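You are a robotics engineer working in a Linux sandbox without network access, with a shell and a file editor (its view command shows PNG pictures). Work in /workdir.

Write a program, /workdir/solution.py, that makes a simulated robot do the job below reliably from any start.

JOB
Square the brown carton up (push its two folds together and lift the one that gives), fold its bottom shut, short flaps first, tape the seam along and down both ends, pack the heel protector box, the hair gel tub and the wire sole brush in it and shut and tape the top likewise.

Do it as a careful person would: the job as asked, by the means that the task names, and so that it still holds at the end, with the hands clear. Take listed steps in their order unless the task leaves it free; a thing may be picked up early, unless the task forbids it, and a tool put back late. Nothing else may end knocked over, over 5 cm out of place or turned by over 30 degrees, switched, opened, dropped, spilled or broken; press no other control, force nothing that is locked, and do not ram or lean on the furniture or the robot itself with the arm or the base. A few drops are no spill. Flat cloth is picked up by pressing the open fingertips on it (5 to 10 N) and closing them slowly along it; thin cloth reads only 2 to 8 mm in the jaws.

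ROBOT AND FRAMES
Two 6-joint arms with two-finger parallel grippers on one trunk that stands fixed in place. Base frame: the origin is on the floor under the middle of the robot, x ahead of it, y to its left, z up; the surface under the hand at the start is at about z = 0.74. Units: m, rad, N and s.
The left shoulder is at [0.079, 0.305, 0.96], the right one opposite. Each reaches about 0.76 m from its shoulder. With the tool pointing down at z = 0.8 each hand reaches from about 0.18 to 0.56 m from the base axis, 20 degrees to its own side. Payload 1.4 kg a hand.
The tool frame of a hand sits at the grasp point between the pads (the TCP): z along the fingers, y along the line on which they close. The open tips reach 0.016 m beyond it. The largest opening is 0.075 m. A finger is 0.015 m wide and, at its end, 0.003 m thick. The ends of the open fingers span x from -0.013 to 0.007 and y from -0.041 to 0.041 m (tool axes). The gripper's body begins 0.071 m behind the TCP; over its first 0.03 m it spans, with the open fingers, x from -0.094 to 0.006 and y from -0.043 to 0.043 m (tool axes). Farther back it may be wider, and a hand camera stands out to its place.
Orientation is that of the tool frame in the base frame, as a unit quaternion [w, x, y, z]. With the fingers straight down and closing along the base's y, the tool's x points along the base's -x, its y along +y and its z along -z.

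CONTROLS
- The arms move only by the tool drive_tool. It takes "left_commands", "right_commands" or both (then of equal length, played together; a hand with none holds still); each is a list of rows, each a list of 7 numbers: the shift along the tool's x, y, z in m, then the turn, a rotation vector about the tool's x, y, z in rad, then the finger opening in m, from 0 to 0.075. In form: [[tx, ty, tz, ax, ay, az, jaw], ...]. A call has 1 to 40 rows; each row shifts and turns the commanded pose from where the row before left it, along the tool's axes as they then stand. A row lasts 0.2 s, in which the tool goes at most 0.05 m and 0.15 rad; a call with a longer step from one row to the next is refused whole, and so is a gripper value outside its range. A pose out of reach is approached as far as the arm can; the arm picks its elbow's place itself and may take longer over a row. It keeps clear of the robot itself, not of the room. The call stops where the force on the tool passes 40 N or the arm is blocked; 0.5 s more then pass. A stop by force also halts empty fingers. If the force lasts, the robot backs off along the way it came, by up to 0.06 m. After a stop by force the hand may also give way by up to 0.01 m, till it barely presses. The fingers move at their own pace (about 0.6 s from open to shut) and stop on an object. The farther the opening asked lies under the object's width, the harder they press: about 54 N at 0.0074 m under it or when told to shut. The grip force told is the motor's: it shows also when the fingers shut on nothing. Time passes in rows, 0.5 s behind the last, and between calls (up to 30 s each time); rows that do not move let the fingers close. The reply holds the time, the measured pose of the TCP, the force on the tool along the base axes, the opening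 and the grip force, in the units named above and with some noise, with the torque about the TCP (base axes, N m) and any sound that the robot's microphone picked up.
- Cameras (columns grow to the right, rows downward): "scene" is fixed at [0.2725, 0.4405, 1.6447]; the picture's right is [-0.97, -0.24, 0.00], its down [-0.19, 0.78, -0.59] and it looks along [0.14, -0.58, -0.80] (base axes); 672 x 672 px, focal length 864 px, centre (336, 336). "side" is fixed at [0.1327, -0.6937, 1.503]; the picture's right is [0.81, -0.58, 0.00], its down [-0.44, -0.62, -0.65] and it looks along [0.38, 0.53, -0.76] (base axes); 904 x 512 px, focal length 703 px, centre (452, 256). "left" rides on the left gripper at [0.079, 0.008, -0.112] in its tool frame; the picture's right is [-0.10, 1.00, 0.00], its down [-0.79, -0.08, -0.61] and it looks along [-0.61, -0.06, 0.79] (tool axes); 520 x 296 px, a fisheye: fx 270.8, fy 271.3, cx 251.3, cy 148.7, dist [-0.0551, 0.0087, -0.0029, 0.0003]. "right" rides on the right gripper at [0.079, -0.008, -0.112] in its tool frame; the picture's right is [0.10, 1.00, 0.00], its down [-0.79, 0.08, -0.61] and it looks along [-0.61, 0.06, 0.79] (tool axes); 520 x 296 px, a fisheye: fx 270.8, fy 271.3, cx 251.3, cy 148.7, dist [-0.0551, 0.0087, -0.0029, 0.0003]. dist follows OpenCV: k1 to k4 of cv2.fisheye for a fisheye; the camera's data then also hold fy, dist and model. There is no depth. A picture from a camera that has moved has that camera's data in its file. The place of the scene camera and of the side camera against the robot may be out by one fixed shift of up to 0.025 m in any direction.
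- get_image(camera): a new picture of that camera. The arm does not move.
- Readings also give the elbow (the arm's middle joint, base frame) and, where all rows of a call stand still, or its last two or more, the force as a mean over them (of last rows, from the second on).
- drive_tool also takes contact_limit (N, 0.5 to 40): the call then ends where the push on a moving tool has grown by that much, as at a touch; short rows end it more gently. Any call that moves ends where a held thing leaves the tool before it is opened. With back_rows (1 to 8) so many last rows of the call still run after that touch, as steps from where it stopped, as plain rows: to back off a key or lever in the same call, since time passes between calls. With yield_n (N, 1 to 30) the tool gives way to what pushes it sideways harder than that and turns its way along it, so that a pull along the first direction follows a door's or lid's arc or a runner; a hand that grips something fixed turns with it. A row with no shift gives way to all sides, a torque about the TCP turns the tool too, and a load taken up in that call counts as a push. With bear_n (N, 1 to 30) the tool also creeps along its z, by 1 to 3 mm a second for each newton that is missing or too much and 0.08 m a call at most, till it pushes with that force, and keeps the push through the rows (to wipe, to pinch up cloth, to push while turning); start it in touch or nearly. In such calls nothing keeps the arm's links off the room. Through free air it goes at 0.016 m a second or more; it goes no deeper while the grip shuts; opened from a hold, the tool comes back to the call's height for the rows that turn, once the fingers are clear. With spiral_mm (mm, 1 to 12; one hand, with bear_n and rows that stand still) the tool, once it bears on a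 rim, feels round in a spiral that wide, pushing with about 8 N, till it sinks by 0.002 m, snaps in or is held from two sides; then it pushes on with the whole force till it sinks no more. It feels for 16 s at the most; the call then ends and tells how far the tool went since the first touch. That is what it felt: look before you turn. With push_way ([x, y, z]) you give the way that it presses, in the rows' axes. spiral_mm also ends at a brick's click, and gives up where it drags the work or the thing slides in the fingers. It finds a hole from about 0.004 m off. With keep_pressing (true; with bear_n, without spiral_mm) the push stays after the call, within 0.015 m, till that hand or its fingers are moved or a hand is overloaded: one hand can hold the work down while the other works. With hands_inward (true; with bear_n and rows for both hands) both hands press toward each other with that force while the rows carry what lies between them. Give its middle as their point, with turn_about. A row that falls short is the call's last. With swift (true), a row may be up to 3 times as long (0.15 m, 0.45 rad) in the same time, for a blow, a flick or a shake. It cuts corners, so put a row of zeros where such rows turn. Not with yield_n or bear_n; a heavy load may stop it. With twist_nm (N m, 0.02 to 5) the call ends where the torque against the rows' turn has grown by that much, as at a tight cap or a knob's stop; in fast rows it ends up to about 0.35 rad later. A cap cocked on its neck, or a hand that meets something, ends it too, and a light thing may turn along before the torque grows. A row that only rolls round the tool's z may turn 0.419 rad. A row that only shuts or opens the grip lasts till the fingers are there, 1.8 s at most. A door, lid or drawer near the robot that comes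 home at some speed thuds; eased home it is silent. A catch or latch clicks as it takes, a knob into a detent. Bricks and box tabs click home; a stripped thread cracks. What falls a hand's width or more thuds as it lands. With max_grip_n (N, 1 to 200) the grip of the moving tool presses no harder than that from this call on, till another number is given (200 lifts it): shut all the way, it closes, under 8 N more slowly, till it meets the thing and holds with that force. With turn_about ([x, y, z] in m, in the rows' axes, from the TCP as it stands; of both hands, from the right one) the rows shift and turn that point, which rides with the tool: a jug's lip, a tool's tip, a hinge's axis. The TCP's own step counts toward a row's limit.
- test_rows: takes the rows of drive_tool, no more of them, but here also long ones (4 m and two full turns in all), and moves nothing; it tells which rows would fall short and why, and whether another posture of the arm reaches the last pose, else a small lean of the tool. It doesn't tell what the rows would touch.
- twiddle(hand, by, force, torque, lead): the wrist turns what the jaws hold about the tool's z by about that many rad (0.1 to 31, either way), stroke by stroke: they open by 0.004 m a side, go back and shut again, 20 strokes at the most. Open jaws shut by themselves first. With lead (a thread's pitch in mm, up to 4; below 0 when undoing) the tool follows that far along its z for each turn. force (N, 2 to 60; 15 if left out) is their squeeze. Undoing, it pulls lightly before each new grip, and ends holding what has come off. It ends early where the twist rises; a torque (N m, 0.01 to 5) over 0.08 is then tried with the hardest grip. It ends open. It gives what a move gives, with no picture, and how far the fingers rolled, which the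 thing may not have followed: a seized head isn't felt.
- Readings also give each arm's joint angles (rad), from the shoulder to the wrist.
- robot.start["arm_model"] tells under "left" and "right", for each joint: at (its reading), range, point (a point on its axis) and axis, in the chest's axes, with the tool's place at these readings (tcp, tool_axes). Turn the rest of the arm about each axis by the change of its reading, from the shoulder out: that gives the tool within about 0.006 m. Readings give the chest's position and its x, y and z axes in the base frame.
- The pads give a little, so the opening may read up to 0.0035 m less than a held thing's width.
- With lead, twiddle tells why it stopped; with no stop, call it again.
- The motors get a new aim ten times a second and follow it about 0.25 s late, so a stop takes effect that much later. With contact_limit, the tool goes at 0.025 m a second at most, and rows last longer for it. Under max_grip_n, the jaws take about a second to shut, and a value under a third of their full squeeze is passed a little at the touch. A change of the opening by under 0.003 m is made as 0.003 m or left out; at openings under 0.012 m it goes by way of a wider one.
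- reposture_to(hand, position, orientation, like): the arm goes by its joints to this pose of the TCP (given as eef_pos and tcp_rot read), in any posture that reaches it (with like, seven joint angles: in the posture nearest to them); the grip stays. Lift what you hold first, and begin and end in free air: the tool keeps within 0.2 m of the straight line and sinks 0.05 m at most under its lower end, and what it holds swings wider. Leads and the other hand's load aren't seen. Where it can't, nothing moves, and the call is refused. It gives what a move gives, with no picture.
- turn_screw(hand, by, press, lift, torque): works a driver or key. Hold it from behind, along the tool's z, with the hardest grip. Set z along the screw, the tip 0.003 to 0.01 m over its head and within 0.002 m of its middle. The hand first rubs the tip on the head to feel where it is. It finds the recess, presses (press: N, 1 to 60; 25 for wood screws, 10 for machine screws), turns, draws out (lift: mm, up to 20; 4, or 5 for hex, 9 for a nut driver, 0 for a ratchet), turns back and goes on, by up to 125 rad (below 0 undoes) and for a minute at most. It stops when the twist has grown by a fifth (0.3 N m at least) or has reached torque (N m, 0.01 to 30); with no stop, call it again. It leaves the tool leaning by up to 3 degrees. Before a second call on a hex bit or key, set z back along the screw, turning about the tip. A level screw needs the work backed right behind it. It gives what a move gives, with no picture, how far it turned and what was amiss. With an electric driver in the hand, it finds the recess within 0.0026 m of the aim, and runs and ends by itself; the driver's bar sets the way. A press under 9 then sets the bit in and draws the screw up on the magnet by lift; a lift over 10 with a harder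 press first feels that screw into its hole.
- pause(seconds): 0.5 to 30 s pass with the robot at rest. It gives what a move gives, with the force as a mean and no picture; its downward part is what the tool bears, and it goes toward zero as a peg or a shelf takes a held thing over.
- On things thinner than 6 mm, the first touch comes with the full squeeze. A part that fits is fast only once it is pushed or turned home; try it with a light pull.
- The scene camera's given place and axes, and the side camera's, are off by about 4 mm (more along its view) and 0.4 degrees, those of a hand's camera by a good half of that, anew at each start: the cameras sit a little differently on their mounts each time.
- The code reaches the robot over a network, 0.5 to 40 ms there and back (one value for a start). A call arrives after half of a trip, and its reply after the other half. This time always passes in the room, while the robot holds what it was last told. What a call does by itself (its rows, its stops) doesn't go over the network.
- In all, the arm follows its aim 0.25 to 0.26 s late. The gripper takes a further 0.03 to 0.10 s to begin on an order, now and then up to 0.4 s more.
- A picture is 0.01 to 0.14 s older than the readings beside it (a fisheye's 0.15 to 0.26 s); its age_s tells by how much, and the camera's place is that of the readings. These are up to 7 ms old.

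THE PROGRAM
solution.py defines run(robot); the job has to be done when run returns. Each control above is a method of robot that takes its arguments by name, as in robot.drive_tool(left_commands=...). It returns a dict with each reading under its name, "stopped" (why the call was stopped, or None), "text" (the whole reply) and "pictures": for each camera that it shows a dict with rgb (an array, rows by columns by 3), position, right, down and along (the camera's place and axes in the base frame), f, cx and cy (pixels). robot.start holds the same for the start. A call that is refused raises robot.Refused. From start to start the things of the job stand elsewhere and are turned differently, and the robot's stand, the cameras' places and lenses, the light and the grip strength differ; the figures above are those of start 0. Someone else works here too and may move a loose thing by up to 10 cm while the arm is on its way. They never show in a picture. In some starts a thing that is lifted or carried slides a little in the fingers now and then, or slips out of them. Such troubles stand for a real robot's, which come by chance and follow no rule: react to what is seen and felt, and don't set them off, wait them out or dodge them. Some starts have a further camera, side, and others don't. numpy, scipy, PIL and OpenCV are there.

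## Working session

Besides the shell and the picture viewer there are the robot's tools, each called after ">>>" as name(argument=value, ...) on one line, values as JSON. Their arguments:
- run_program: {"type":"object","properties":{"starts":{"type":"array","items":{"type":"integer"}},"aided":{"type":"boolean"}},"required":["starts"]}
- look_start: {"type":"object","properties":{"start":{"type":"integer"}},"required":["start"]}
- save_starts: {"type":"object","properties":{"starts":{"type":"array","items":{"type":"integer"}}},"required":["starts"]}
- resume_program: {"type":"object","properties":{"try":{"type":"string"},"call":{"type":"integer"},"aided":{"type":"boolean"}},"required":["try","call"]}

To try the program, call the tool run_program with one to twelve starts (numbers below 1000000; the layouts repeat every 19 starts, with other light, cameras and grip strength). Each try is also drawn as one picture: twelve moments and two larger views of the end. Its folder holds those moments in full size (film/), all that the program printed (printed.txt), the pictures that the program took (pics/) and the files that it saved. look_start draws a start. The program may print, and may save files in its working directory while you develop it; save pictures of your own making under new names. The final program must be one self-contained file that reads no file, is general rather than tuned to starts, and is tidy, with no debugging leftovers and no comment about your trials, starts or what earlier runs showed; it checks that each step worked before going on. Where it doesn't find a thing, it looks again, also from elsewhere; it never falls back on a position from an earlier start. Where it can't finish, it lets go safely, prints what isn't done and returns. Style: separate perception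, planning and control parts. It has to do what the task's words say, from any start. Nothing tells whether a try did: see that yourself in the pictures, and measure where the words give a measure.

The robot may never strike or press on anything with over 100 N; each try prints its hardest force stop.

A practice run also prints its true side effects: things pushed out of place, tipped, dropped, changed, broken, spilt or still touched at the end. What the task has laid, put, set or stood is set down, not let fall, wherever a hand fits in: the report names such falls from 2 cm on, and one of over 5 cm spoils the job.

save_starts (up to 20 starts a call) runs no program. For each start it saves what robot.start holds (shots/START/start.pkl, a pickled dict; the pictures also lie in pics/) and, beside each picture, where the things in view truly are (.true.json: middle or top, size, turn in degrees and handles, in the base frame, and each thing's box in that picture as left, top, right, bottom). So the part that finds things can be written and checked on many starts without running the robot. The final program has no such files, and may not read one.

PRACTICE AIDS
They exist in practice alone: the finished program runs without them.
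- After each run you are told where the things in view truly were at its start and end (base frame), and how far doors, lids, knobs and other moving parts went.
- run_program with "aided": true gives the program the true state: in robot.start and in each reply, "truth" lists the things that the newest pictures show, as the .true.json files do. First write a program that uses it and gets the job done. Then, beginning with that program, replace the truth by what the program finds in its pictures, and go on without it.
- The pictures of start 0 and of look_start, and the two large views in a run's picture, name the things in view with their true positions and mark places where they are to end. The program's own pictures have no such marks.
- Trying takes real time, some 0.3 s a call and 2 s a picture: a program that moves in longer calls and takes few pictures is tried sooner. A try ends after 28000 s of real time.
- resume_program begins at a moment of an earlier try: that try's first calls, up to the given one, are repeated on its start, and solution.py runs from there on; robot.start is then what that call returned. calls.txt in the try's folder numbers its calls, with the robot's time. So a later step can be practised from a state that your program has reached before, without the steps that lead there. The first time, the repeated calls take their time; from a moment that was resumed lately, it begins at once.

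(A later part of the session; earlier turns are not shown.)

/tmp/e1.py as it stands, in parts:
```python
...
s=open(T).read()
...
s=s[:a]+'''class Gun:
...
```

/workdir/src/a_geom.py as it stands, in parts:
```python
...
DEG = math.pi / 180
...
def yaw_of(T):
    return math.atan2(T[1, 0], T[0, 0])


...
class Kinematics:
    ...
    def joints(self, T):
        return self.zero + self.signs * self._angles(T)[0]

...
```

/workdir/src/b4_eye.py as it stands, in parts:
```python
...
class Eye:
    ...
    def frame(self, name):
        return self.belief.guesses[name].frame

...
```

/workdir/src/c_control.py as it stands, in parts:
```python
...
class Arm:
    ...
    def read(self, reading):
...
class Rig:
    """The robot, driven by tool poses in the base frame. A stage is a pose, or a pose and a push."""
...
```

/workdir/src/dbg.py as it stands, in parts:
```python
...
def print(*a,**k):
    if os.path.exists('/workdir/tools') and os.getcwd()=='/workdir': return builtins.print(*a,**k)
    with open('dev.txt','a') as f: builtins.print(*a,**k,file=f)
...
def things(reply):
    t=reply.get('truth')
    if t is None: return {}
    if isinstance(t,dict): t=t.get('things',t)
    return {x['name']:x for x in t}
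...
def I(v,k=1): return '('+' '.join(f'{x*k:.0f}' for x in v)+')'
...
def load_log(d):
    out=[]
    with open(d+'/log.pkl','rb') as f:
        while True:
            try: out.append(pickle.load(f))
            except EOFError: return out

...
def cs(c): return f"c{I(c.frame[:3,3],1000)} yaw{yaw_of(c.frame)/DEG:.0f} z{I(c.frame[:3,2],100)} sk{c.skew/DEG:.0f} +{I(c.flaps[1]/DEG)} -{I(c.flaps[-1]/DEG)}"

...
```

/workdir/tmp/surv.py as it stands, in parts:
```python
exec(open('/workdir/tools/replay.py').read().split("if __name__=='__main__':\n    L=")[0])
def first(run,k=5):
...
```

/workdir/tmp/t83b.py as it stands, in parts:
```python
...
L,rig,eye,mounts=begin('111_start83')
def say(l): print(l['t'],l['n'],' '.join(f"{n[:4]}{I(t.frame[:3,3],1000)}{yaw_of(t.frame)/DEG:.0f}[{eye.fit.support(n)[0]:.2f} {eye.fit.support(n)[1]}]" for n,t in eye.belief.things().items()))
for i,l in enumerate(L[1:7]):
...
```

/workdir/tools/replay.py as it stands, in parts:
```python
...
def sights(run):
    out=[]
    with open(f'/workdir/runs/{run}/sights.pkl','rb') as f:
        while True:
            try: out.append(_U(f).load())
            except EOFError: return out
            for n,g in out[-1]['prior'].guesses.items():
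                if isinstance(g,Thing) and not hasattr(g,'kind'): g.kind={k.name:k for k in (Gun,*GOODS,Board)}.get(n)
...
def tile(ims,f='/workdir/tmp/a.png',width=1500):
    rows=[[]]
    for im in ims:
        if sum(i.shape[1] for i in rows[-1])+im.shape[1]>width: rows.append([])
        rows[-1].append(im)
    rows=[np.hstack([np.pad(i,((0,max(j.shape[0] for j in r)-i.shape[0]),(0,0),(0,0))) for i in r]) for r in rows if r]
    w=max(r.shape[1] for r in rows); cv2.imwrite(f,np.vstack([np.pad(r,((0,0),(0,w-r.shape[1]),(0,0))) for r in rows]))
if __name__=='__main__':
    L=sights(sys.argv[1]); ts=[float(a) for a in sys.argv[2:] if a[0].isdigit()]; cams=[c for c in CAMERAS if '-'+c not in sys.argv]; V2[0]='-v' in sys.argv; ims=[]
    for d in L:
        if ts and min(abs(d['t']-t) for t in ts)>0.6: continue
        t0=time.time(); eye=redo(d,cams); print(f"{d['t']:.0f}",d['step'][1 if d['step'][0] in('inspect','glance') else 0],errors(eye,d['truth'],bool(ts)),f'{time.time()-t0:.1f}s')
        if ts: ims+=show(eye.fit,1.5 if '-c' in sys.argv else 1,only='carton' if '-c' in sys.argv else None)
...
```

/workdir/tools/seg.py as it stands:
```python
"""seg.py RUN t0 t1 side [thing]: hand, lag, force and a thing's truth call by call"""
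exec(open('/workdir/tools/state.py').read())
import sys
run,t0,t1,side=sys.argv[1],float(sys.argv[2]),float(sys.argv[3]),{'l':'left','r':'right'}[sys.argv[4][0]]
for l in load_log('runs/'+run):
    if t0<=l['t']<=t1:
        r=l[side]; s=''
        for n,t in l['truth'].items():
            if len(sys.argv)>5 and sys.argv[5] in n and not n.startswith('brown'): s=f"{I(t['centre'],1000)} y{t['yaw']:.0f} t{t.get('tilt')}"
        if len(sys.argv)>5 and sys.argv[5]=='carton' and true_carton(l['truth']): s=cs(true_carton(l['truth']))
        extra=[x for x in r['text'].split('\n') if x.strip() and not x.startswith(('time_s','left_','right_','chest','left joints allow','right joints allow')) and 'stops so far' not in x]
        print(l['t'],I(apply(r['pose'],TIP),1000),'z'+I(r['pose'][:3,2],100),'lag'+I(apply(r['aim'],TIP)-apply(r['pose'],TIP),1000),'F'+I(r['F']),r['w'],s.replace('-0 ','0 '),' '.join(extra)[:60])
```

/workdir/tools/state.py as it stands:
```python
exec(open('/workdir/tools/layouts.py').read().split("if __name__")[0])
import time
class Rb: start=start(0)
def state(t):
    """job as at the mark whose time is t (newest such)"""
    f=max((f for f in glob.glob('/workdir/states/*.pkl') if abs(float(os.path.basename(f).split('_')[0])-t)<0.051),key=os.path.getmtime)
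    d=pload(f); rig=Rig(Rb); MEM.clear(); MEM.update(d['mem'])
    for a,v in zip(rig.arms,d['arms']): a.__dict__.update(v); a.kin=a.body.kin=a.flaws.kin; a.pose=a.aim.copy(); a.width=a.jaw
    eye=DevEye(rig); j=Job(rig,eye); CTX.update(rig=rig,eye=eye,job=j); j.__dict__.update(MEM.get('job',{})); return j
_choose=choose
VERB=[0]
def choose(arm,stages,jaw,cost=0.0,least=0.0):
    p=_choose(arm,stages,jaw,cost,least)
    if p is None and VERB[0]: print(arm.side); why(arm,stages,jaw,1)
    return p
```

>>> run_program(starts=[51,63,60,57])

```text
start 51: the program ran to its end; ended at 1057 s after 954 calls; force stops 0; side effects: none; picture: runs/112_start51/film.png
truly, at the start (base frame, m): brown carton middle [0.476, -0.146, 0.742], turned -74.0 degrees; heel protector box middle [0.394, 0.05, 0.764], turned -67.0 degrees; brown carton inside top [0.436, -0.158, 0.808], turned -74.0 degrees; hair gel tub middle [0.442, 0.137, 0.766], turned -70.0 degrees; wire sole brush middle [0.53, 0.126, 0.761], turned -73.0 degrees; brown carton back bottom flap middle [0.433, -0.293, 0.75], turned to 0.0 degrees (shut 90.0, open 0.0); brown carton front bottom flap middle [0.398, -0.168, 0.742], turned to 0.0 degrees (shut 90.0, open 0.0); brown carton left bottom flap middle [0.392, -0.133, 0.748], turned to 0.0 degrees (shut 90.0, open 0.0); brown carton back wall middle [0.511, -0.271, 0.75], turned to 178.0 degrees (shut 90.0, open 0.0); brown carton left wall middle [0.467, -0.112, 0.748], turned to 2.0 degrees (shut 90.0, open 0.0); brown carton back top flap middle [0.59, -0.249, 0.75], turned to 0.0 degrees (shut 90.0, open 0.0); brown carton front top flap middle [0.555, -0.124, 0.742], turned to 0.0 degrees (shut 90.0, open 0.0); brown carton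 left top flap middle [0.541, -0.091, 0.748], turned to 0.0 degrees (shut 90.0, open 0.0); red tape gun middle [0.522, -0.523, 0.769], turned -2.0 degrees; goods board middle [0.453, 0.098, 0.744], turned -70.0 degrees
truly, at the end (base frame, m): brown carton middle [0.528, -0.174, 0.79], turned -53.0 degrees; red tape gun middle [0.523, -0.523, 0.769], turned -1.0 degrees; goods board middle [0.453, 0.098, 0.744], turned -70.0 degrees; brown carton back wall middle [0.422, -0.255, 0.79], turned to 90.7 degrees (shut 90.0, open 0.0); brown carton back top flap middle [0.449, -0.235, 0.838], turned to 89.9 degrees (shut 90.0, open 0.0); brown carton right wall middle [0.536, -0.296, 0.79], turned to 89.3 degrees (shut 90.0, open 0.0); brown carton front top flap middle [0.501, -0.194, 0.838], turned to 90.0 degrees (shut 90.0, open 0.0); brown carton left top flap middle [0.434, -0.159, 0.834], turned to 89.6 degrees (shut 90.0, open 0.0)
truly, parts that move: brown carton back bottom flap turns from 90 (shut) to 0 (open) degrees: 0 at the start, -20.5 to 90.3 on the way, 90 at the end; brown carton front bottom flap turns from 90 (shut) to 0 (open) degrees: 0 at the start, -0.3 to 90.4 on the way, 89.9 at the end; brown carton left bottom flap turns from 90 (shut) to 0 (open) degrees: 0 at the start, -23.7 to 160.6 on the way, 89.6 at the end; brown carton back wall turns from 90 (shut) to 0 (open) degrees: 178 at the start, 45 to 178 on the way, 90.7 at the end; brown carton left wall turns from 90 (shut) to 0 (open) degrees: 2 at the start, 2 to 135 on the way, 89.3 at the end; brown carton back top flap turns from 90 (shut) to 0 (open) degrees: 0 at the start, -0.3 to 90.1 on the way, 89.9 at the end; brown carton front top flap turns from 90 (shut) to 0 (open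) degrees: 0 at the start, -21 to 90.1 on the way, 90 at the end; brown carton left top flap turns from 90 (shut) to 0 (open) degrees: 0 at the start, -23.4 to 157.1 on the way, 89.6 at the end
LEFT []

start 63: the program ran to its end; ended at 1543 s after 1364 calls; force stops 0; side effects: none; picture: runs/112_start63/film.png
truly, at the start (base frame, m): brown carton middle [0.396, -0.23, 0.742], turned -60.0 degrees; heel protector box middle [0.484, 0.194, 0.764], turned 114.0 degrees; brown carton inside top [0.36, -0.251, 0.808], turned -60.0 degrees; hair gel tub middle [0.438, 0.106, 0.766], turned 111.0 degrees; wire sole brush middle [0.35, 0.114, 0.761], turned 108.0 degrees; brown carton left bottom flap middle [0.312, -0.238, 0.748], turned to 0.0 degrees (shut 90.0, open 0.0); brown carton front bottom flap middle [0.326, -0.271, 0.742], turned to 0.0 degrees (shut 90.0, open 0.0); brown carton left wall middle [0.378, -0.199, 0.748], turned to 2.0 degrees (shut 90.0, open 0.0); brown carton left top flap middle [0.445, -0.16, 0.748], turned to 0.0 degrees (shut 90.0, open 0.0); brown carton back bottom flap middle [0.391, -0.383, 0.75], turned to 0.0 degrees (shut 90.0, open 0.0); brown carton front top flap middle [0.466, -0.189, 0.742], turned to 0.0 degrees (shut 90.0, open 0.0); brown carton back wall middle [0.462, -0.342, 0.75], turned to 178.0 degrees (shut 90.0, open 0.0); brown carton right bottom flap middle [0.412, -0.411, 0.744], turned to -0.0 degrees (shut 90.0, open 0.0); brown carton back top flap middle [0.532, -0.301, 0.75], turned to 0.0 degrees (shut 90.0, open 0.0); goods board middle [0.426, 0.144, 0.744], turned 111.0 degrees
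truly, at the end (base frame, m): brown carton middle [0.515, -0.157, 0.79], turned -59.0 degrees; red tape gun middle [0.441, -0.599, 0.769], turned -19.0 degrees; goods board middle [0.432, 0.147, 0.744], turned 112.0 degrees; brown carton back wall middle [0.401, -0.226, 0.79], turned to 90.4 degrees (shut 90.0, open 0.0); brown carton right top flap middle [0.493, -0.251, 0.834], turned to 89.7 degrees (shut 90.0, open 0.0); brown carton back top flap middle [0.429, -0.209, 0.838], turned to 89.9 degrees (shut 90.0, open 0.0); brown carton right wall middle [0.51, -0.279, 0.79], turned to 89.6 degrees (shut 90.0, open 0.0); brown carton back bottom flap middle [0.429, -0.209, 0.742], turned to 90.0 degrees (shut 90.0, open 0.0)
truly, parts that move: brown carton left bottom flap turns from 90 (shut) to 0 (open) degrees: 0 at the start, -22.9 to 159.3 on the way, 89.6 at the end; brown carton front bottom flap turns from 90 (shut) to 0 (open) degrees: 0 at the start, 0 to 90.3 on the way, 90 at the end; brown carton left wall turns from 90 (shut) to 0 (open) degrees: 2 at the start, 2 to 135 on the way, 89.6 at the end; brown carton left top flap turns from 90 (shut) to 0 (open) degrees: 0 at the start, -23.8 to 158.4 on the way, 89.7 at the end; brown carton back bottom flap turns from 90 (shut) to 0 (open) degrees: 0 at the start, -17.1 to 90.4 on the way, 90 at the end; brown carton front top flap turns from 90 (shut) to 0 (open) degrees: 0 at the start, -13.7 to 90.4 on the way, 90 at the end; brown carton back wall turns from 90 (shut) to 0 (open) degrees: 178 at the start, 45 to 178 on the way, 90.4 at the end; brown carton right bottom flap turns from 90 (shut) to 0 (open) degrees: -0 at the start, -1.2 to 99.6 on the way, 89.6 at the end
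LEFT []

start 60: the program ran to its end; ended at 1026 s after 935 calls; force stops 0; side effects: none; picture: runs/112_start60/film.png
truly, at the start (base frame, m): brown carton middle [0.327, -0.109, 0.742], turned -89.0 degrees; heel protector box middle [0.4, 0.227, 0.764], turned 126.0 degrees; brown carton inside top [0.285, -0.11, 0.808], turned -89.0 degrees; hair gel tub middle [0.372, 0.131, 0.766], turned 123.0 degrees; wire sole brush middle [0.284, 0.122, 0.761], turned 120.0 degrees; brown carton left wall middle [0.326, -0.074, 0.748], turned to 2.0 degrees (shut 90.0, open 0.0); goods board middle [0.353, 0.167, 0.744], turned 123.0 degrees; brown carton left bottom flap middle [0.249, -0.075, 0.748], turned to 0.0 degrees (shut 90.0, open 0.0); brown carton front bottom flap middle [0.246, -0.111, 0.742], turned to 0.0 degrees (shut 90.0, open 0.0); brown carton left top flap middle [0.404, -0.072, 0.748], turned to 0.0 degrees (shut 90.0, open 0.0); brown carton front top flap middle [0.408, -0.107, 0.742], turned to 0.0 degrees (shut 90.0, open 0.0); brown carton back wall middle [0.329, -0.239, 0.75], turned to 178.0 degrees (shut 90.0, open 0.0); brown carton back bottom flap middle [0.248, -0.24, 0.75], turned to 0.0 degrees (shut 90.0, open 0.0); brown carton back top flap middle [0.411, -0.237, 0.75], turned to 0.0 degrees (shut 90.0, open 0.0); brown carton right wall middle [0.33, -0.274, 0.744], turned to 2.0 degrees (shut 90.0, open 0.0); brown carton right bottom flap middle [0.253, -0.275, 0.744], turned to -0.0 degrees (shut 90.0, open 0.0)
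truly, at the end (base frame, m): brown carton middle [0.525, -0.175, 0.79], turned -54.0 degrees; hair gel tub middle [0.379, 0.137, 0.774], turned 131.0 degrees; red tape gun middle [0.359, -0.5, 0.769], turned -7.0 degrees; goods board middle [0.358, 0.17, 0.744], turned 123.0 degrees; brown carton back wall middle [0.416, -0.253, 0.79], turned to 90.3 degrees (shut 90.0, open 0.0); brown carton back top flap middle [0.443, -0.234, 0.838], turned to 90.2 degrees (shut 90.0, open 0.0); brown carton right wall middle [0.53, -0.297, 0.79], turned to 89.7 degrees (shut 90.0, open 0.0); white t-shirt middle [0.672, 0.32, 0.781], its own corners (two of the hem, then the upper outer ends) [[0.676, 0.4, 0.745], [0.695, 0.32, 0.745], [0.571, 0.303, 0.745], [0.743, 0.378, 0.747]], the middle of its top edge [0.612, 0.235, 0.746], 16% lying open; washing basket middle [0.66, 0.327, 0.785], turned 180.0 degrees; brown carton back bottom flap middle [0.443, -0.234, 0.742], turned to 89.9 degrees (shut 90.0, open 0.0); brown carton front top flap middle [0.498, -0.194, 0.838], turned to 90.2 degrees (shut 90.0, open 0.0); brown carton left top flap middle [0.431, -0.158, 0.834], turned to 90.8 degrees (shut 90.0, open 0.0)
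truly, parts that move: brown carton left wall turns from 90 (shut) to 0 (open) degrees: 2 at the start, 2 to 135 on the way, 89.7 at the end; brown carton left bottom flap turns from 90 (shut) to 0 (open) degrees: 0 at the start, -23.3 to 156.3 on the way, 89.6 at the end; brown carton front bottom flap turns from 90 (shut) to 0 (open) degrees: 0 at the start, 0 to 90.3 on the way, 89.8 at the end; brown carton left top flap turns from 90 (shut) to 0 (open) degrees: 0 at the start, -23.3 to 161 on the way, 90.8 at the end; brown carton front top flap turns from 90 (shut) to 0 (open) degrees: 0 at the start, -16.9 to 90.3 on the way, 90.2 at the end; brown carton back wall turns from 90 (shut) to 0 (open) degrees: 178 at the start, 45 to 178 on the way, 90.3 at the end; brown carton back bottom flap turns from 90 (shut) to 0 (open) degrees: 0 at the start, -22.1 to 90.4 on the way, 89.9 at the end; brown carton back top flap turns from 90 (shut) to 0 (open) degrees: 0 at the start, -0.5 to 90.3 on the way, 90.2 at the end
LEFT []

start 57: the program ran to its end; ended at 975 s after 853 calls; force stops 0; side effects: none; picture: runs/112_start57/film.png
truly, at the start (base frame, m): brown carton middle [0.43, -0.27, 0.742], turned -58.0 degrees; heel protector box middle [0.326, 0.103, 0.764], turned -165.0 degrees; brown carton inside top [0.394, -0.292, 0.808], turned -58.0 degrees; hair gel tub middle [0.406, 0.044, 0.766], turned -168.0 degrees; wire sole brush middle [0.383, -0.042, 0.761], turned -171.0 degrees; brown carton left bottom flap middle [0.346, -0.28, 0.748], turned to 0.0 degrees (shut 90.0, open 0.0); brown carton front bottom flap middle [0.361, -0.312, 0.742], turned to 0.0 degrees (shut 90.0, open 0.0); brown carton left wall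 middle [0.412, -0.24, 0.748], turned to 2.0 degrees (shut 90.0, open 0.0); brown carton left top flap middle [0.478, -0.199, 0.748], turned to 0.0 degrees (shut 90.0, open 0.0); brown carton back bottom flap middle [0.429, -0.423, 0.75], turned to 0.0 degrees (shut 90.0, open 0.0); brown carton front top flap middle [0.499, -0.227, 0.742], turned to 0.0 degrees (shut 90.0, open 0.0); brown carton back wall middle [0.498, -0.381, 0.75], turned to 178.0 degrees (shut 90.0, open 0.0); brown carton right bottom flap middle [0.45, -0.451, 0.744], turned to -0.0 degrees (shut 90.0, open 0.0); brown carton back top flap middle [0.567, -0.338, 0.75], turned to 0.0 degrees (shut 90.0, open 0.0); goods board middle [0.366, 0.038, 0.744], turned -168.0 degrees
truly, at the end (base frame, m): brown carton middle [0.528, -0.18, 0.79], turned -55.0 degrees; red tape gun middle [0.464, -0.676, 0.769], turned 5.0 degrees; brown carton back wall middle [0.419, -0.258, 0.79], turned to 90.9 degrees (shut 90.0, open 0.0); brown carton back top flap middle [0.446, -0.239, 0.838], turned to 90.0 degrees (shut 90.0, open 0.0); goods board middle [0.366, 0.038, 0.744], turned -168.0 degrees; brown carton right wall middle [0.532, -0.303, 0.79], turned to 89.0 degrees (shut 90.0, open 0.0); brown carton front top flap middle [0.5, -0.199, 0.838], turned to 90.0 degrees (shut 90.0, open 0.0); brown carton left top flap middle [0.434, -0.163, 0.834], turned to 89.7 degrees (shut 90.0, open 0.0)
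truly, parts that move: brown carton left bottom flap turns from 90 (shut) to 0 (open) degrees: 0 at the start, -23.3 to 156.2 on the way, 89.6 at the end; brown carton front bottom flap turns from 90 (shut) to 0 (open) degrees: 0 at the start, -0.6 to 90.4 on the way, 89.9 at the end; brown carton left wall turns from 90 (shut) to 0 (open) degrees: 2 at the start, 2 to 135 on the way, 89 at the end; brown carton left top flap turns from 90 (shut) to 0 (open) degrees: 0 at the start, -24.1 to 162.1 on the way, 89.7 at the end; brown carton back bottom flap turns from 90 (shut) to 0 (open) degrees: 0 at the start, -19.2 to 90.4 on the way, 90 at the end; brown carton front top flap turns from 90 (shut) to 0 (open) degrees: 0 at the start, -13.7 to 90.1 on the way, 90 at the end; brown carton back wall turns from 90 (shut) to 0 (open) degrees: 178 at the start, 45 to 178 on the way, 90.9 at the end; brown carton right bottom flap turns from 90 (shut) to 0 (open) degrees: -0 at the start, -3.9 to 104.4 on the way, 89.6 at the end
LEFT []
```

```bash
cd /workdir; for s in 51 63 57; do echo == $s; grep -n "did not work\|@t\|elsewhere\|BUG" runs/112_start$s/dev.txt | cut -c1-220; done; echo == 60; sed -n '/Done: turning/,/Done: packing the wire/p' runs/112_start60/dev.txt | cut -c1-250; grep -n "did not work\|@t\|elsewhere\|BUG" runs/112_start60/dev.txt | cut -c1-220
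```

```text
== 51
19:<t250.5 c238>    @t250.5 shut>fold_long_flap>take_long_flap>reach>approach the hands cannot get there
71:A step did not work: the long flaps are not held down
72:   @t859.1 shut>tape>clamp 
== 63
34:A step did not work: the left arm has no free way
35:   @t434.4 turn_over>tip_over>reach>approach>travel 
84:A step did not work: out of reach
85:   @t1044.8 shut>tape>draw_gun>creep>_logged>follow 
93:   @t1160.7 shut>tape>approach the hands cannot get there
103:   @t1310.8 shut>tape>approach the hands cannot get there
== 57
19:<t259.7 c235>    @t259.7 shut>fold_long_flap>take_long_flap>reach>approach the hands cannot get there
== 60
<t515.6 c453> Done: turning the carton over
took heel protector box 0.049
relayed heel protector box (393 -2 740)
<t540.2 c480> A step did not work: the heel protector box is not where it was
   @t552.3 pack>take 
[again] ?
<t566.7 c503> took heel protector box 0.0493
held ('(-1 3 0)', '(-0 -0 1)')
release (-25 -10 -21) (-7 -2 -6)
   good ?
<t608.2 c544> Done: packing the heel protector box
took hair gel tub 0.037
A step did not work: the fingers missed the hair gel tub
   @t621.1 pack>take 
[again] ?
<t636.1 c571> <t693.9 c640> Done: packing the hair gel tub
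took wire sole brush 0.0266
held None
release (35 43 -26) (-5 -3 -3)
   good ?
<t734.0 c683> Done: packing the wire sole brush
6:<t85.6 c82> A step did not work: no fold gives
7:   @t105.7 square_up>squeeze 
42:<t540.2 c480> A step did not work: the heel protector box is not where it was
43:   @t552.3 pack>take 
51:A step did not work: the fingers missed the hair gel tub
52:   @t621.1 pack>take 
```

```bash
cd /workdir && cat > tools/beliefs.py <<'E'
"""beliefs before each look: beliefs.py RUN t0 t1 [name]"""
exec(open('/workdir/tools/replay.py').read().split("if __name__=='__main__':\n    L=")[0])
for d in sights(sys.argv[1]):
    if float(sys.argv[2])<=d['t']<=float(sys.argv[3]):
        print(f"{d['t']:.0f}",'>'.join(d['step'][2::-1]),''.join(v.name[:2] for v in d['views']),[s[:4] for s in d['sought']][:2],' '.join((cs(t).split(' -(')[0].replace('-0','0') if n=='carton' else f"{n[:4]}{I(t.frame[:3,3],1000)}{yaw_of(t.frame)/DEG:.0f}") for n,t in d['prior'].things().items() if len(sys.argv)<5 or n[:4] in sys.argv[4:]))
E
python3 tools/beliefs.py 112_start60 500 700 hair heel boar
```

```text
514 inspect>find>view scsileri ['cart'] hair(373 128 748)131 boar(353 164 740)-57 heel(401 224 748)126
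522 relay>take>reach scsile [] hair(372 129 748)131 boar(353 165 740)-57 heel(400 224 748)126
525 pack>relay>take scsile [] hair(372 129 748)131 boar(353 165 740)-57 heel(400 225 748)126
539 pack>relay>put scsile [] hair(373 129 748)131 boar(353 165 740)-57 heel(392 -2 744)140
550 pack>take>reach scsiri [] hair(372 129 748)131 boar(353 165 740)-57 heel(393 -2 740)140
552 in_place>pack>take scsiri [] hair(372 129 748)131 boar(353 164 740)-57 heel(393 -2 740)141
565 inspect>find>view scsileri ['cart'] hair(373 128 748)131 boar(354 164 740)-57 heel(351 -39 740)141
573 pack>take>reach scsiri [] hair(372 128 748)131 boar(353 164 740)-57 heel(351 -39 740)141
576 in_place>pack>take scsiri [] hair(372 129 748)131 boar(353 164 740)-57 heel(351 -39 740)141
590 pack>stow>reach scsiri [] hair(372 128 748)131 boar(353 164 740)-57
591 stow>bear>see_held scsileri [] hair(372 128 748)131 boar(353 164 740)-57 heel(460 -188 938)-55
607 inspect>find>view scsileri ['cart'] hair(372 128 748)131 boar(353 164 740)-57 heel(460 -220 744)-55
613 pack>take>reach scsiri [] hair(372 128 748)131 boar(353 164 740)-57 heel(460 -223 744)-56
616 in_place>pack>take scsiri [] hair(373 129 748)131 boar(353 164 740)-57 heel(460 -223 744)-56
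634 inspect>find>view scsileri ['cart'] hair(372 129 748)131 boar(353 164 740)-57 heel(460 -223 744)-56
641 find_good>find>view scsileri ['hair'] hair(371 129 748)131 boar(353 164 740)-57 heel(459 -223 744)-55
644 find_good>find>view scsileri ['hair'] boar(353 164 740)-57 heel(459 -223 744)-55
649 find_good>find>view scsileri ['hair'] boar(353 165 740)-57 heel(459 -223 744)-55
653 find_good>find>view scsileri ['hair'] boar(353 165 740)-57 heel(459 -223 744)-55
658 find_good>find>view scsileri ['hair'] boar(353 165 740)-57 heel(459 -223 744)-55
667 find_good>find>view scsileri ['hair'] boar(353 164 740)-57 heel(459 -223 744)-55
672 find_good>find>view scsileri ['hair'] boar(353 164 740)-57 heel(459 -223 744)-55
677 find_good>find>view scsileri ['hair'] boar(353 164 740)-57 heel(459 -223 744)-55
682 find_good>find>view scsileri ['hair'] boar(353 164 740)-57 heel(459 -223 744)-55
686 find_good>find>view scsileri ['hair'] boar(353 165 740)-57 heel(459 -223 744)-55
692 pack>find_good>view scsileri [] boar(353 165 740)-57 heel(459 -223 744)-55
700 pack>take>reach scsiri [] boar(353 164 740)-57 heel(458 -224 744)-56 hair(416 -172 760)0
```

```bash
cd /workdir && cat > tools/pics.py <<'E'
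"""raw pictures of looks: pics.py RUN t:cam[:x0,y0,x1,y1[,k]] ..."""
exec(open('/workdir/tools/replay.py').read().split("if __name__=='__main__':\n    L=")[0])
L=sights(sys.argv[1]); ims=[]
for a in sys.argv[2:]:
    t,cam,*box=a.split(':'); d=min(L,key=lambda d:abs(d['t']-float(t)))
    im=next(cv2.imdecode(v.rgb,1) for v in d['views'] if v.name==cam)[:,:,::-1].copy()
    if box:
        b=[float(x) for x in box[0].split(',')]; im=im[int(b[1]):int(b[3]),int(b[0]):int(b[2])]; k=b[4] if len(b)>4 else 1; im=cv2.resize(im,None,fx=k,fy=k,interpolation=cv2.INTER_CUBIC)
    cv2.putText(im,f"{d['t']:.0f} {cam}",(3,14),0,0.5,(0,255,255),1); ims.append(im)
tile(ims,width=1570)
E
python3 tools/pics.py 112_start60 613:right 616:right 641:left 644:left 692:right 692:scene:200,150,500,446; python3 tools/seg.py 112_start60 612 623 r 2>&1 | cut -c1-200 | tail -12; sed -n 1,62p src/b1_things.py | grep -n "def holds" -A6; grep -n "def holds" -A6 src/b1_things.py
```

```text
612.2 (391 126 856) z(-9 20 -97) lag(-9 -8 -17) F(8 7 0) 0.075  
615.0 (383 139 793) z(-9 21 -97) lag(-10 -11 -23) F(5 4 2) 0.075  
617.0 (377 135 786) z(-11 19 -98) lag(-5 -7 -16) F(6 4 3) 0.075  
617.8 (363 122 769) z(-18 13 -98) lag(9 7 1) F(-9 -10 2) 0.075  
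621.1 (370 127 760) z(-15 14 -98) lag(2 2 10) F(-2 -3 -0) 0.037  
113:    def holds(self, point):
114-        return bool((np.abs(apply(inverse(self.frame), point)) < (self.LENGTH / 2, self.WIDTH / 2, self.HINGE[1] + 0.01)).all())
115-
116-    def settled(self):
117-        """The same carton at rest on the table, on the wall or the end that faces down."""
118-        down = min([self.wall(side)[:3, 1] for side in range(4)] + [self.frame[:3, 2], -self.frame[:3, 2]], key=lambda way: way[2])
119-        level = self.moved(turn_about(self.frame[:3, 3], np.cross(down, -Z) / np.sinc(math.acos(min(1.0, -down[2])) / math.pi)) @ self.frame)
```

View /workdir/tmp/a.png

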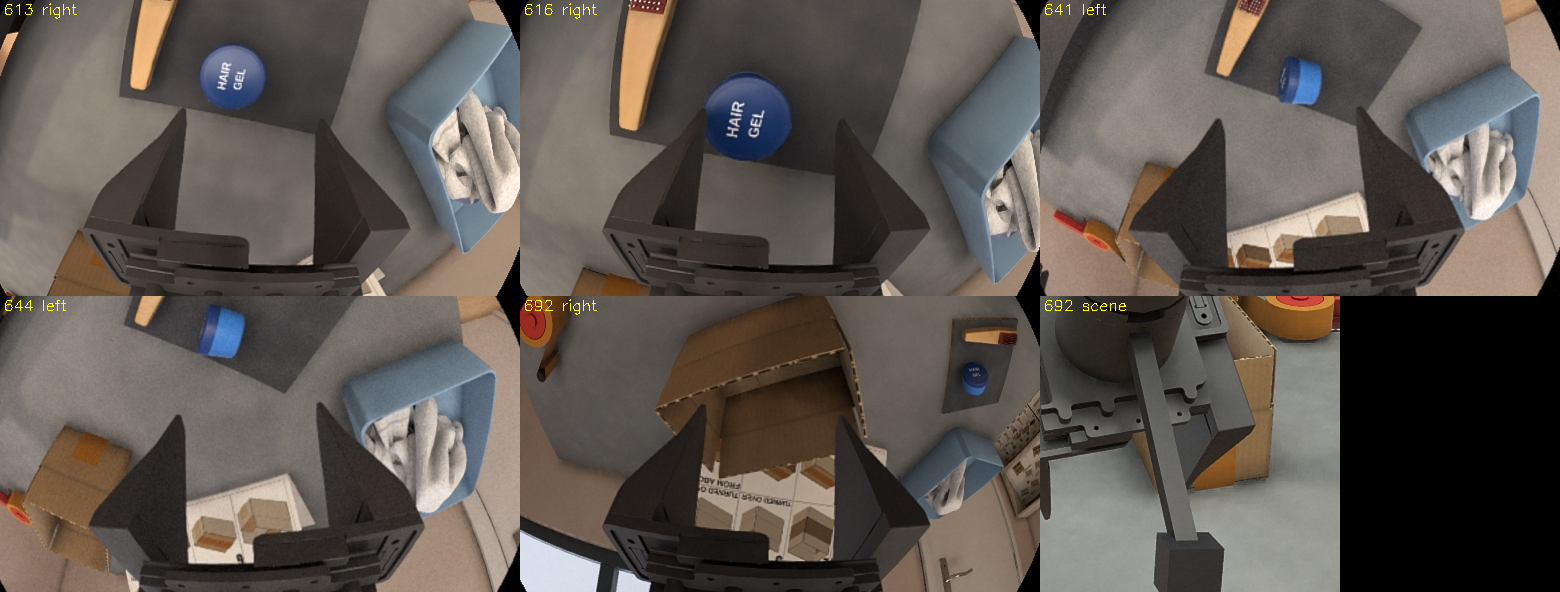

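```bash
cd /workdir && cat tools/seg.py; cat > tools/joints.py <<'E'
"""joints.py RUN t0 t1 l|r : told - read joint angles (mrad), lag"""
exec(open('/workdir/tools/state.py').read())
import sys
rig=Rig(Rb); a=rig.left if sys.argv[4]=='l' else rig.right
for e in load_log('/workdir/runs/'+sys.argv[1]):
    if float(sys.argv[2])<=e['t']<=float(sys.argv[3]):
        d=e[a.side]; qt=a.flaws.nominal.joints(d['told'])
        print(e['t'],'q',I(d['q'],1000),'told-q',I(qt-d['q'],1000),'lag',I(d['aim'][:3,3]-d['pose'][:3,3],1000),'F',I(d['F']))
E
python3 tools/joints.py 112_start60 607 623 r;  python3 tools/joints.py 112_start60 565 580 r
```

```text
"""seg.py RUN t0 t1 side [thing]: hand, lag, force and a thing's truth call by call"""
exec(open('/workdir/tools/state.py').read())
import sys
run,t0,t1,side=sys.argv[1],float(sys.argv[2]),float(sys.argv[3]),{'l':'left','r':'right'}[sys.argv[4][0]]
for l in load_log('runs/'+run):
    if t0<=l['t']<=t1:
        r=l[side]; s=''
        for n,t in l['truth'].items():
            if len(sys.argv)>5 and sys.argv[5] in n and not n.startswith('brown'): s=f"{I(t['centre'],1000)} y{t['yaw']:.0f} t{t.get('tilt')}"
        if len(sys.argv)>5 and sys.argv[5]=='carton' and true_carton(l['truth']): s=cs(true_carton(l['truth']))
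        extra=[x for x in r['text'].split('\n') if x.strip() and not x.startswith(('time_s','left_','right_','chest','left joints allow','right joints allow')) and 'stops so far' not in x]
        print(l['t'],I(apply(r['pose'],TIP),1000),'z'+I(r['pose'][:3,2],100),'lag'+I(apply(r['aim'],TIP)-apply(r['pose'],TIP),1000),'F'+I(r['F']),r['w'],s.replace('-0 ','0 '),' '.join(extra)[:60])
610.8 q (768 1236 412 1454 1339 1663) told-q (1 -57 125 -61 3 8) lag (-3 -3 -3) F (-6 -5 -1)
611.5 q (766 1183 478 1398 1342 1672) told-q (3 -47 93 -50 1 3) lag (-8 -6 -14) F (-7 -5 0)
612.2 q (768 1166 501 1379 1339 1672) told-q (4 -34 70 -37 4 2) lag (-8 -8 -17) F (8 7 0)
615.0 q (798 1166 750 1114 1339 1700) told-q (3 -9 45 -27 4 4) lag (-9 -10 -23) F (5 4 2)
617.0 q (798 1175 757 1129 1337 1702) told-q (4 12 38 -22 9 2) lag (-4 -6 -16) F (6 4 3)
617.8 q (798 1204 766 1176 1332 1700) told-q (4 9 25 -57 19 3) lag (9 6 1) F (-9 -10 2)
621.1 q (798 1229 749 1141 1340 1703) told-q (4 -16 42 -22 11 0) lag (2 1 10) F (-2 -3 -0)
571.5 q (942 559 1695 869 1765 -1461) told-q (3 0 19 -8 4 -8) lag (-3 -3 -4) F (2 3 1)
572.3 q (944 559 1717 859 1765 -1470) told-q (3 0 11 -4 6 -6) lag (1 1 1) F (2 2 1)
575.0 q (913 691 1803 630 1765 -1510) told-q (-2 6 11 -6 6 -3) lag (2 -1 -1) F (-1 0 1)
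577.0 q (911 691 1805 627 1770 -1511) told-q (-2 12 5 -5 4 1) lag (1 -0 -1) F (-0 0 1)
579.5 q (911 698 1806 621 1770 -1510) told-q (-2 5 4 1 4 -0) lag (1 0 2) F (-0 0 0)
```

```bash
cd /workdir && sed -n '80,125p' runs/112_start63/dev.txt | cut -c1-260; python3 tools/beliefs.py 112_start63 940 1480 cart | cut -c1-170
```

```text
<t971.6 c887> took gun 0.0218
[clamp] ?
held ('(-2 -0 -3)', '(-1 1 -1)')
felt (-0 0 0)
A step did not work: out of reach
   @t1044.8 shut>tape>draw_gun>creep>_logged>follow 
  <snap>[again] ?
<t1084.3 c971> took gun 0.0218
[clamp] ?
held ('(-2 0 -2)', '(-0 1 -1)')
  <snap, rip>felt (-1 1 0)
felt (-0 -0 4)
felt (-0 -0 3)
   @t1160.7 shut>tape>approach the hands cannot get there
nudge left (2, -0.048100000000000004, np.float64(0.03)) c(484 -232 787) yaw-57 z(-0 -3 100) sk2 +(90 90 90 90) -(90 90 90 90)
[nudged] ?
<t1210.4 c1073> tints [0.72, 0.73, 0.76, 0.02, 0.62]
took gun 0.0218
[clamp] ?
held ('(-1 0 -2)', '(-1 1 -1)')
felt (4 -9 -0)
felt (-0 -0 3)
felt (0 0 -6)
   @t1310.8 shut>tape>approach the hands cannot get there
nudge right (0, -0.048100000000000004, np.float64(0.03)) c(466 -198 788) yaw-56 z(-0 -2 100) sk1 +(90 90 90 90) -(90 90 90 90)
[nudged] ?
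<t1357.9 c1198> tints [0.72, 0.69, 0.77, 0.01, 0.53]
took gun 0.0218
[clamp] ?
held ('(-2 1 -1)', '(-1 1 -1)')
felt (3 -5 -0)
felt (-0 -0 4)
felt (0 0 -3)
felt (-4 7 0)
felt (-0 0 0)
  <snap, rip>  <snap>  <right hand out of reach, approached as far as the arm can: row 4 (row 4: the arm would meet the other arm; short by 0.01 m and 0.017 rad)>[taped] ?
<t1503.1 c1320> tints [0.71, 0.68, 0.77, 0.66, 0.53]
<t1515.5 c1333> Done: shutting and taping the top
took gun 0.0218
<t1537.3 c1360> Done: putting the tape gun back
946 inspect>find>view scsileri ['cart'] c(473 -227 791) yaw-48 z(-2 -1 100) sk0 +(90 38 90 38)
952 fold_long_flap>take_long_flap>reach scsile [] c(475 -226 789) yaw-48 z(0 0 100) sk1 +(85 51 87 29)
970 inspect>find>view scsileri ['cart'] c(474 -227 789) yaw-48 z(0 0 100) sk0 +(85 51 87 38)
982 tape>take>reach scsiri [] c(473 -227 789) yaw-49 z(0 0 100) sk1 +(84 51 87 35)
985 shut>tape>take scsiri [] c(473 -226 789) yaw-49 z(1 0 100) sk1 +(83 51 87 36)
993 tape>clamp>reach scsile [] c(473 -226 789) yaw-48 z(0 -1 100) sk1 +(82 51 86 37)
1004 tape>clamp>glance scsileri [] c(473 -226 789) yaw-49 z(0 0 100) sk1 +(90 90 90 90)
1024 tape>bear>see_held scsileri [] c(480 -217 789) yaw-51 z(0 -2 100) sk0 +(89 89 90 95)
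1070 achieve>let_go>put scsiri [] c(486 -223 789) yaw-56 z(-1 -1 100) sk-1 +(90 88 94 66)
1082 inspect>find>view scsileri ['cart'] c(466 -215 789) yaw-65 z(-2 -1 100) sk1 +(89 87 94 52)
1091 tape>take>reach scsiri [] c(468 -215 789) yaw-64 z(0 0 100) sk0 +(83 47 85 31)
1094 shut>tape>take scsiri [] c(468 -215 789) yaw-64 z(-1 0 100) sk0 +(80 47 84 31)
1102 tape>clamp>reach scsile [] c(468 -215 789) yaw-64 z(-1 -1 100) sk0 +(83 47 84 32)
1114 tape>clamp>glance scsileri [] c(468 -215 789) yaw-65 z(-1 0 100) sk0 +(90 90 90 90)
1125 tape>bear>see_held scsileri [] c(474 -210 788) yaw-65 z(0 -2 100) sk0 +(90 92 88 91)
1156 shut>tape>glance scsileri [] c(474 -211 787) yaw-66 z(0 -3 100) sk1 +(90 90 90 90)
1188 in_place>let_go>put scsiri [] c(473 -212 787) yaw-65 z(0 -3 100) sk2 +(90 90 90 90)
1200 in_place>nudge>reach scsile [] c(473 -212 787) yaw-65 z(0 -3 100) sk2 +(90 90 90 90)
1209 inspect>find>view scsileri ['cart'] c(483 -234 788) yaw-57 z(0 -3 100) sk2 +(90 90 90 90)
1216 inspect>find>view scsileri ['cart'] c(486 -236 789) yaw-64 z(-1 -1 100) sk0 +(90 90 90 90)
1222 shut>tape_is_on>view scsileri [] c(486 -237 789) yaw-63 z(-1 -2 100) sk1 +(90 90 90 90)
1227 shut>tape_is_on>view scsileri [] c(487 -236 789) yaw-63 z(-1 -2 100) sk1 +(90 90 90 90)
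1235 tape>take>reach scsiri [] c(487 -237 789) yaw-63 z(-1 -2 100) sk1 +(90 90 90 90)
1238 shut>tape>take scsiri [] c(486 -236 789) yaw-63 z(-1 -2 100) sk1 +(90 90 90 90)
1247 tape>clamp>reach scsile [] c(486 -237 789) yaw-63 z(-1 -2 100) sk1 +(90 90 90 90)
1255 tape>clamp>glance scsileri [] c(486 -236 789) yaw-64 z(-1 -2 100) sk1 +(90 90 90 90)
1273 tape>bear>see_held scsileri [] c(487 -235 788) yaw-64 z(0 -1 100) sk0 +(90 90 90 90)
1303 shut>tape>glance scsileri [] c(487 -236 788) yaw-64 z(0 -1 100) sk0 +(90 90 90 90)
1337 in_place>let_go>put scsiri [] c(477 -218 789) yaw-64 z(-1 -2 100) sk1 +(90 90 90 90)
1350 in_place>nudge>reach scsiri [] c(478 -219 788) yaw-64 z(-1 -2 100) sk1 +(90 90 90 90)
1356 inspect>find>view scsileri ['cart'] c(465 -200 789) yaw-56 z(0 -2 100) sk1 +(90 90 90 90)
1360 inspect>find>view scsileri ['cart'] c(466 -200 789) yaw-57 z(-1 -2 100) sk1 +(90 90 90 90)
1365 shut>tape_is_on>view scsileri [] c(466 -200 790) yaw-57 z(0 -2 100) sk1 +(90 90 90 90)
1371 shut>tape_is_on>view scsileri [] c(466 -199 789) yaw-57 z(0 -2 100) sk1 +(90 90 90 90)
1379 tape>take>reach scsiri [] c(467 -200 789) yaw-58 z(0 -2 100) sk1 +(90 90 90 90)
1382 shut>tape>take scsiri [] c(466 -200 789) yaw-57 z(0 -2 100) sk1 +(90 90 90 90)
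1391 tape>clamp>reach scsile [] c(466 -199 789) yaw-57 z(0 -2 100) sk1 +(90 90 90 90)
1400 tape>clamp>glance scsileri [] c(465 -199 789) yaw-58 z(0 -1 100) sk1 +(90 90 90 90)
1418 tape>bear>see_held scsileri [] c(465 -199 789) yaw-59 z(0 -1 100) sk0 +(90 90 90 90)
1448 shut>tape>glance scsileri [] c(466 -199 789) yaw-58 z(0 -1 100) sk0 +(90 90 90 90)
```

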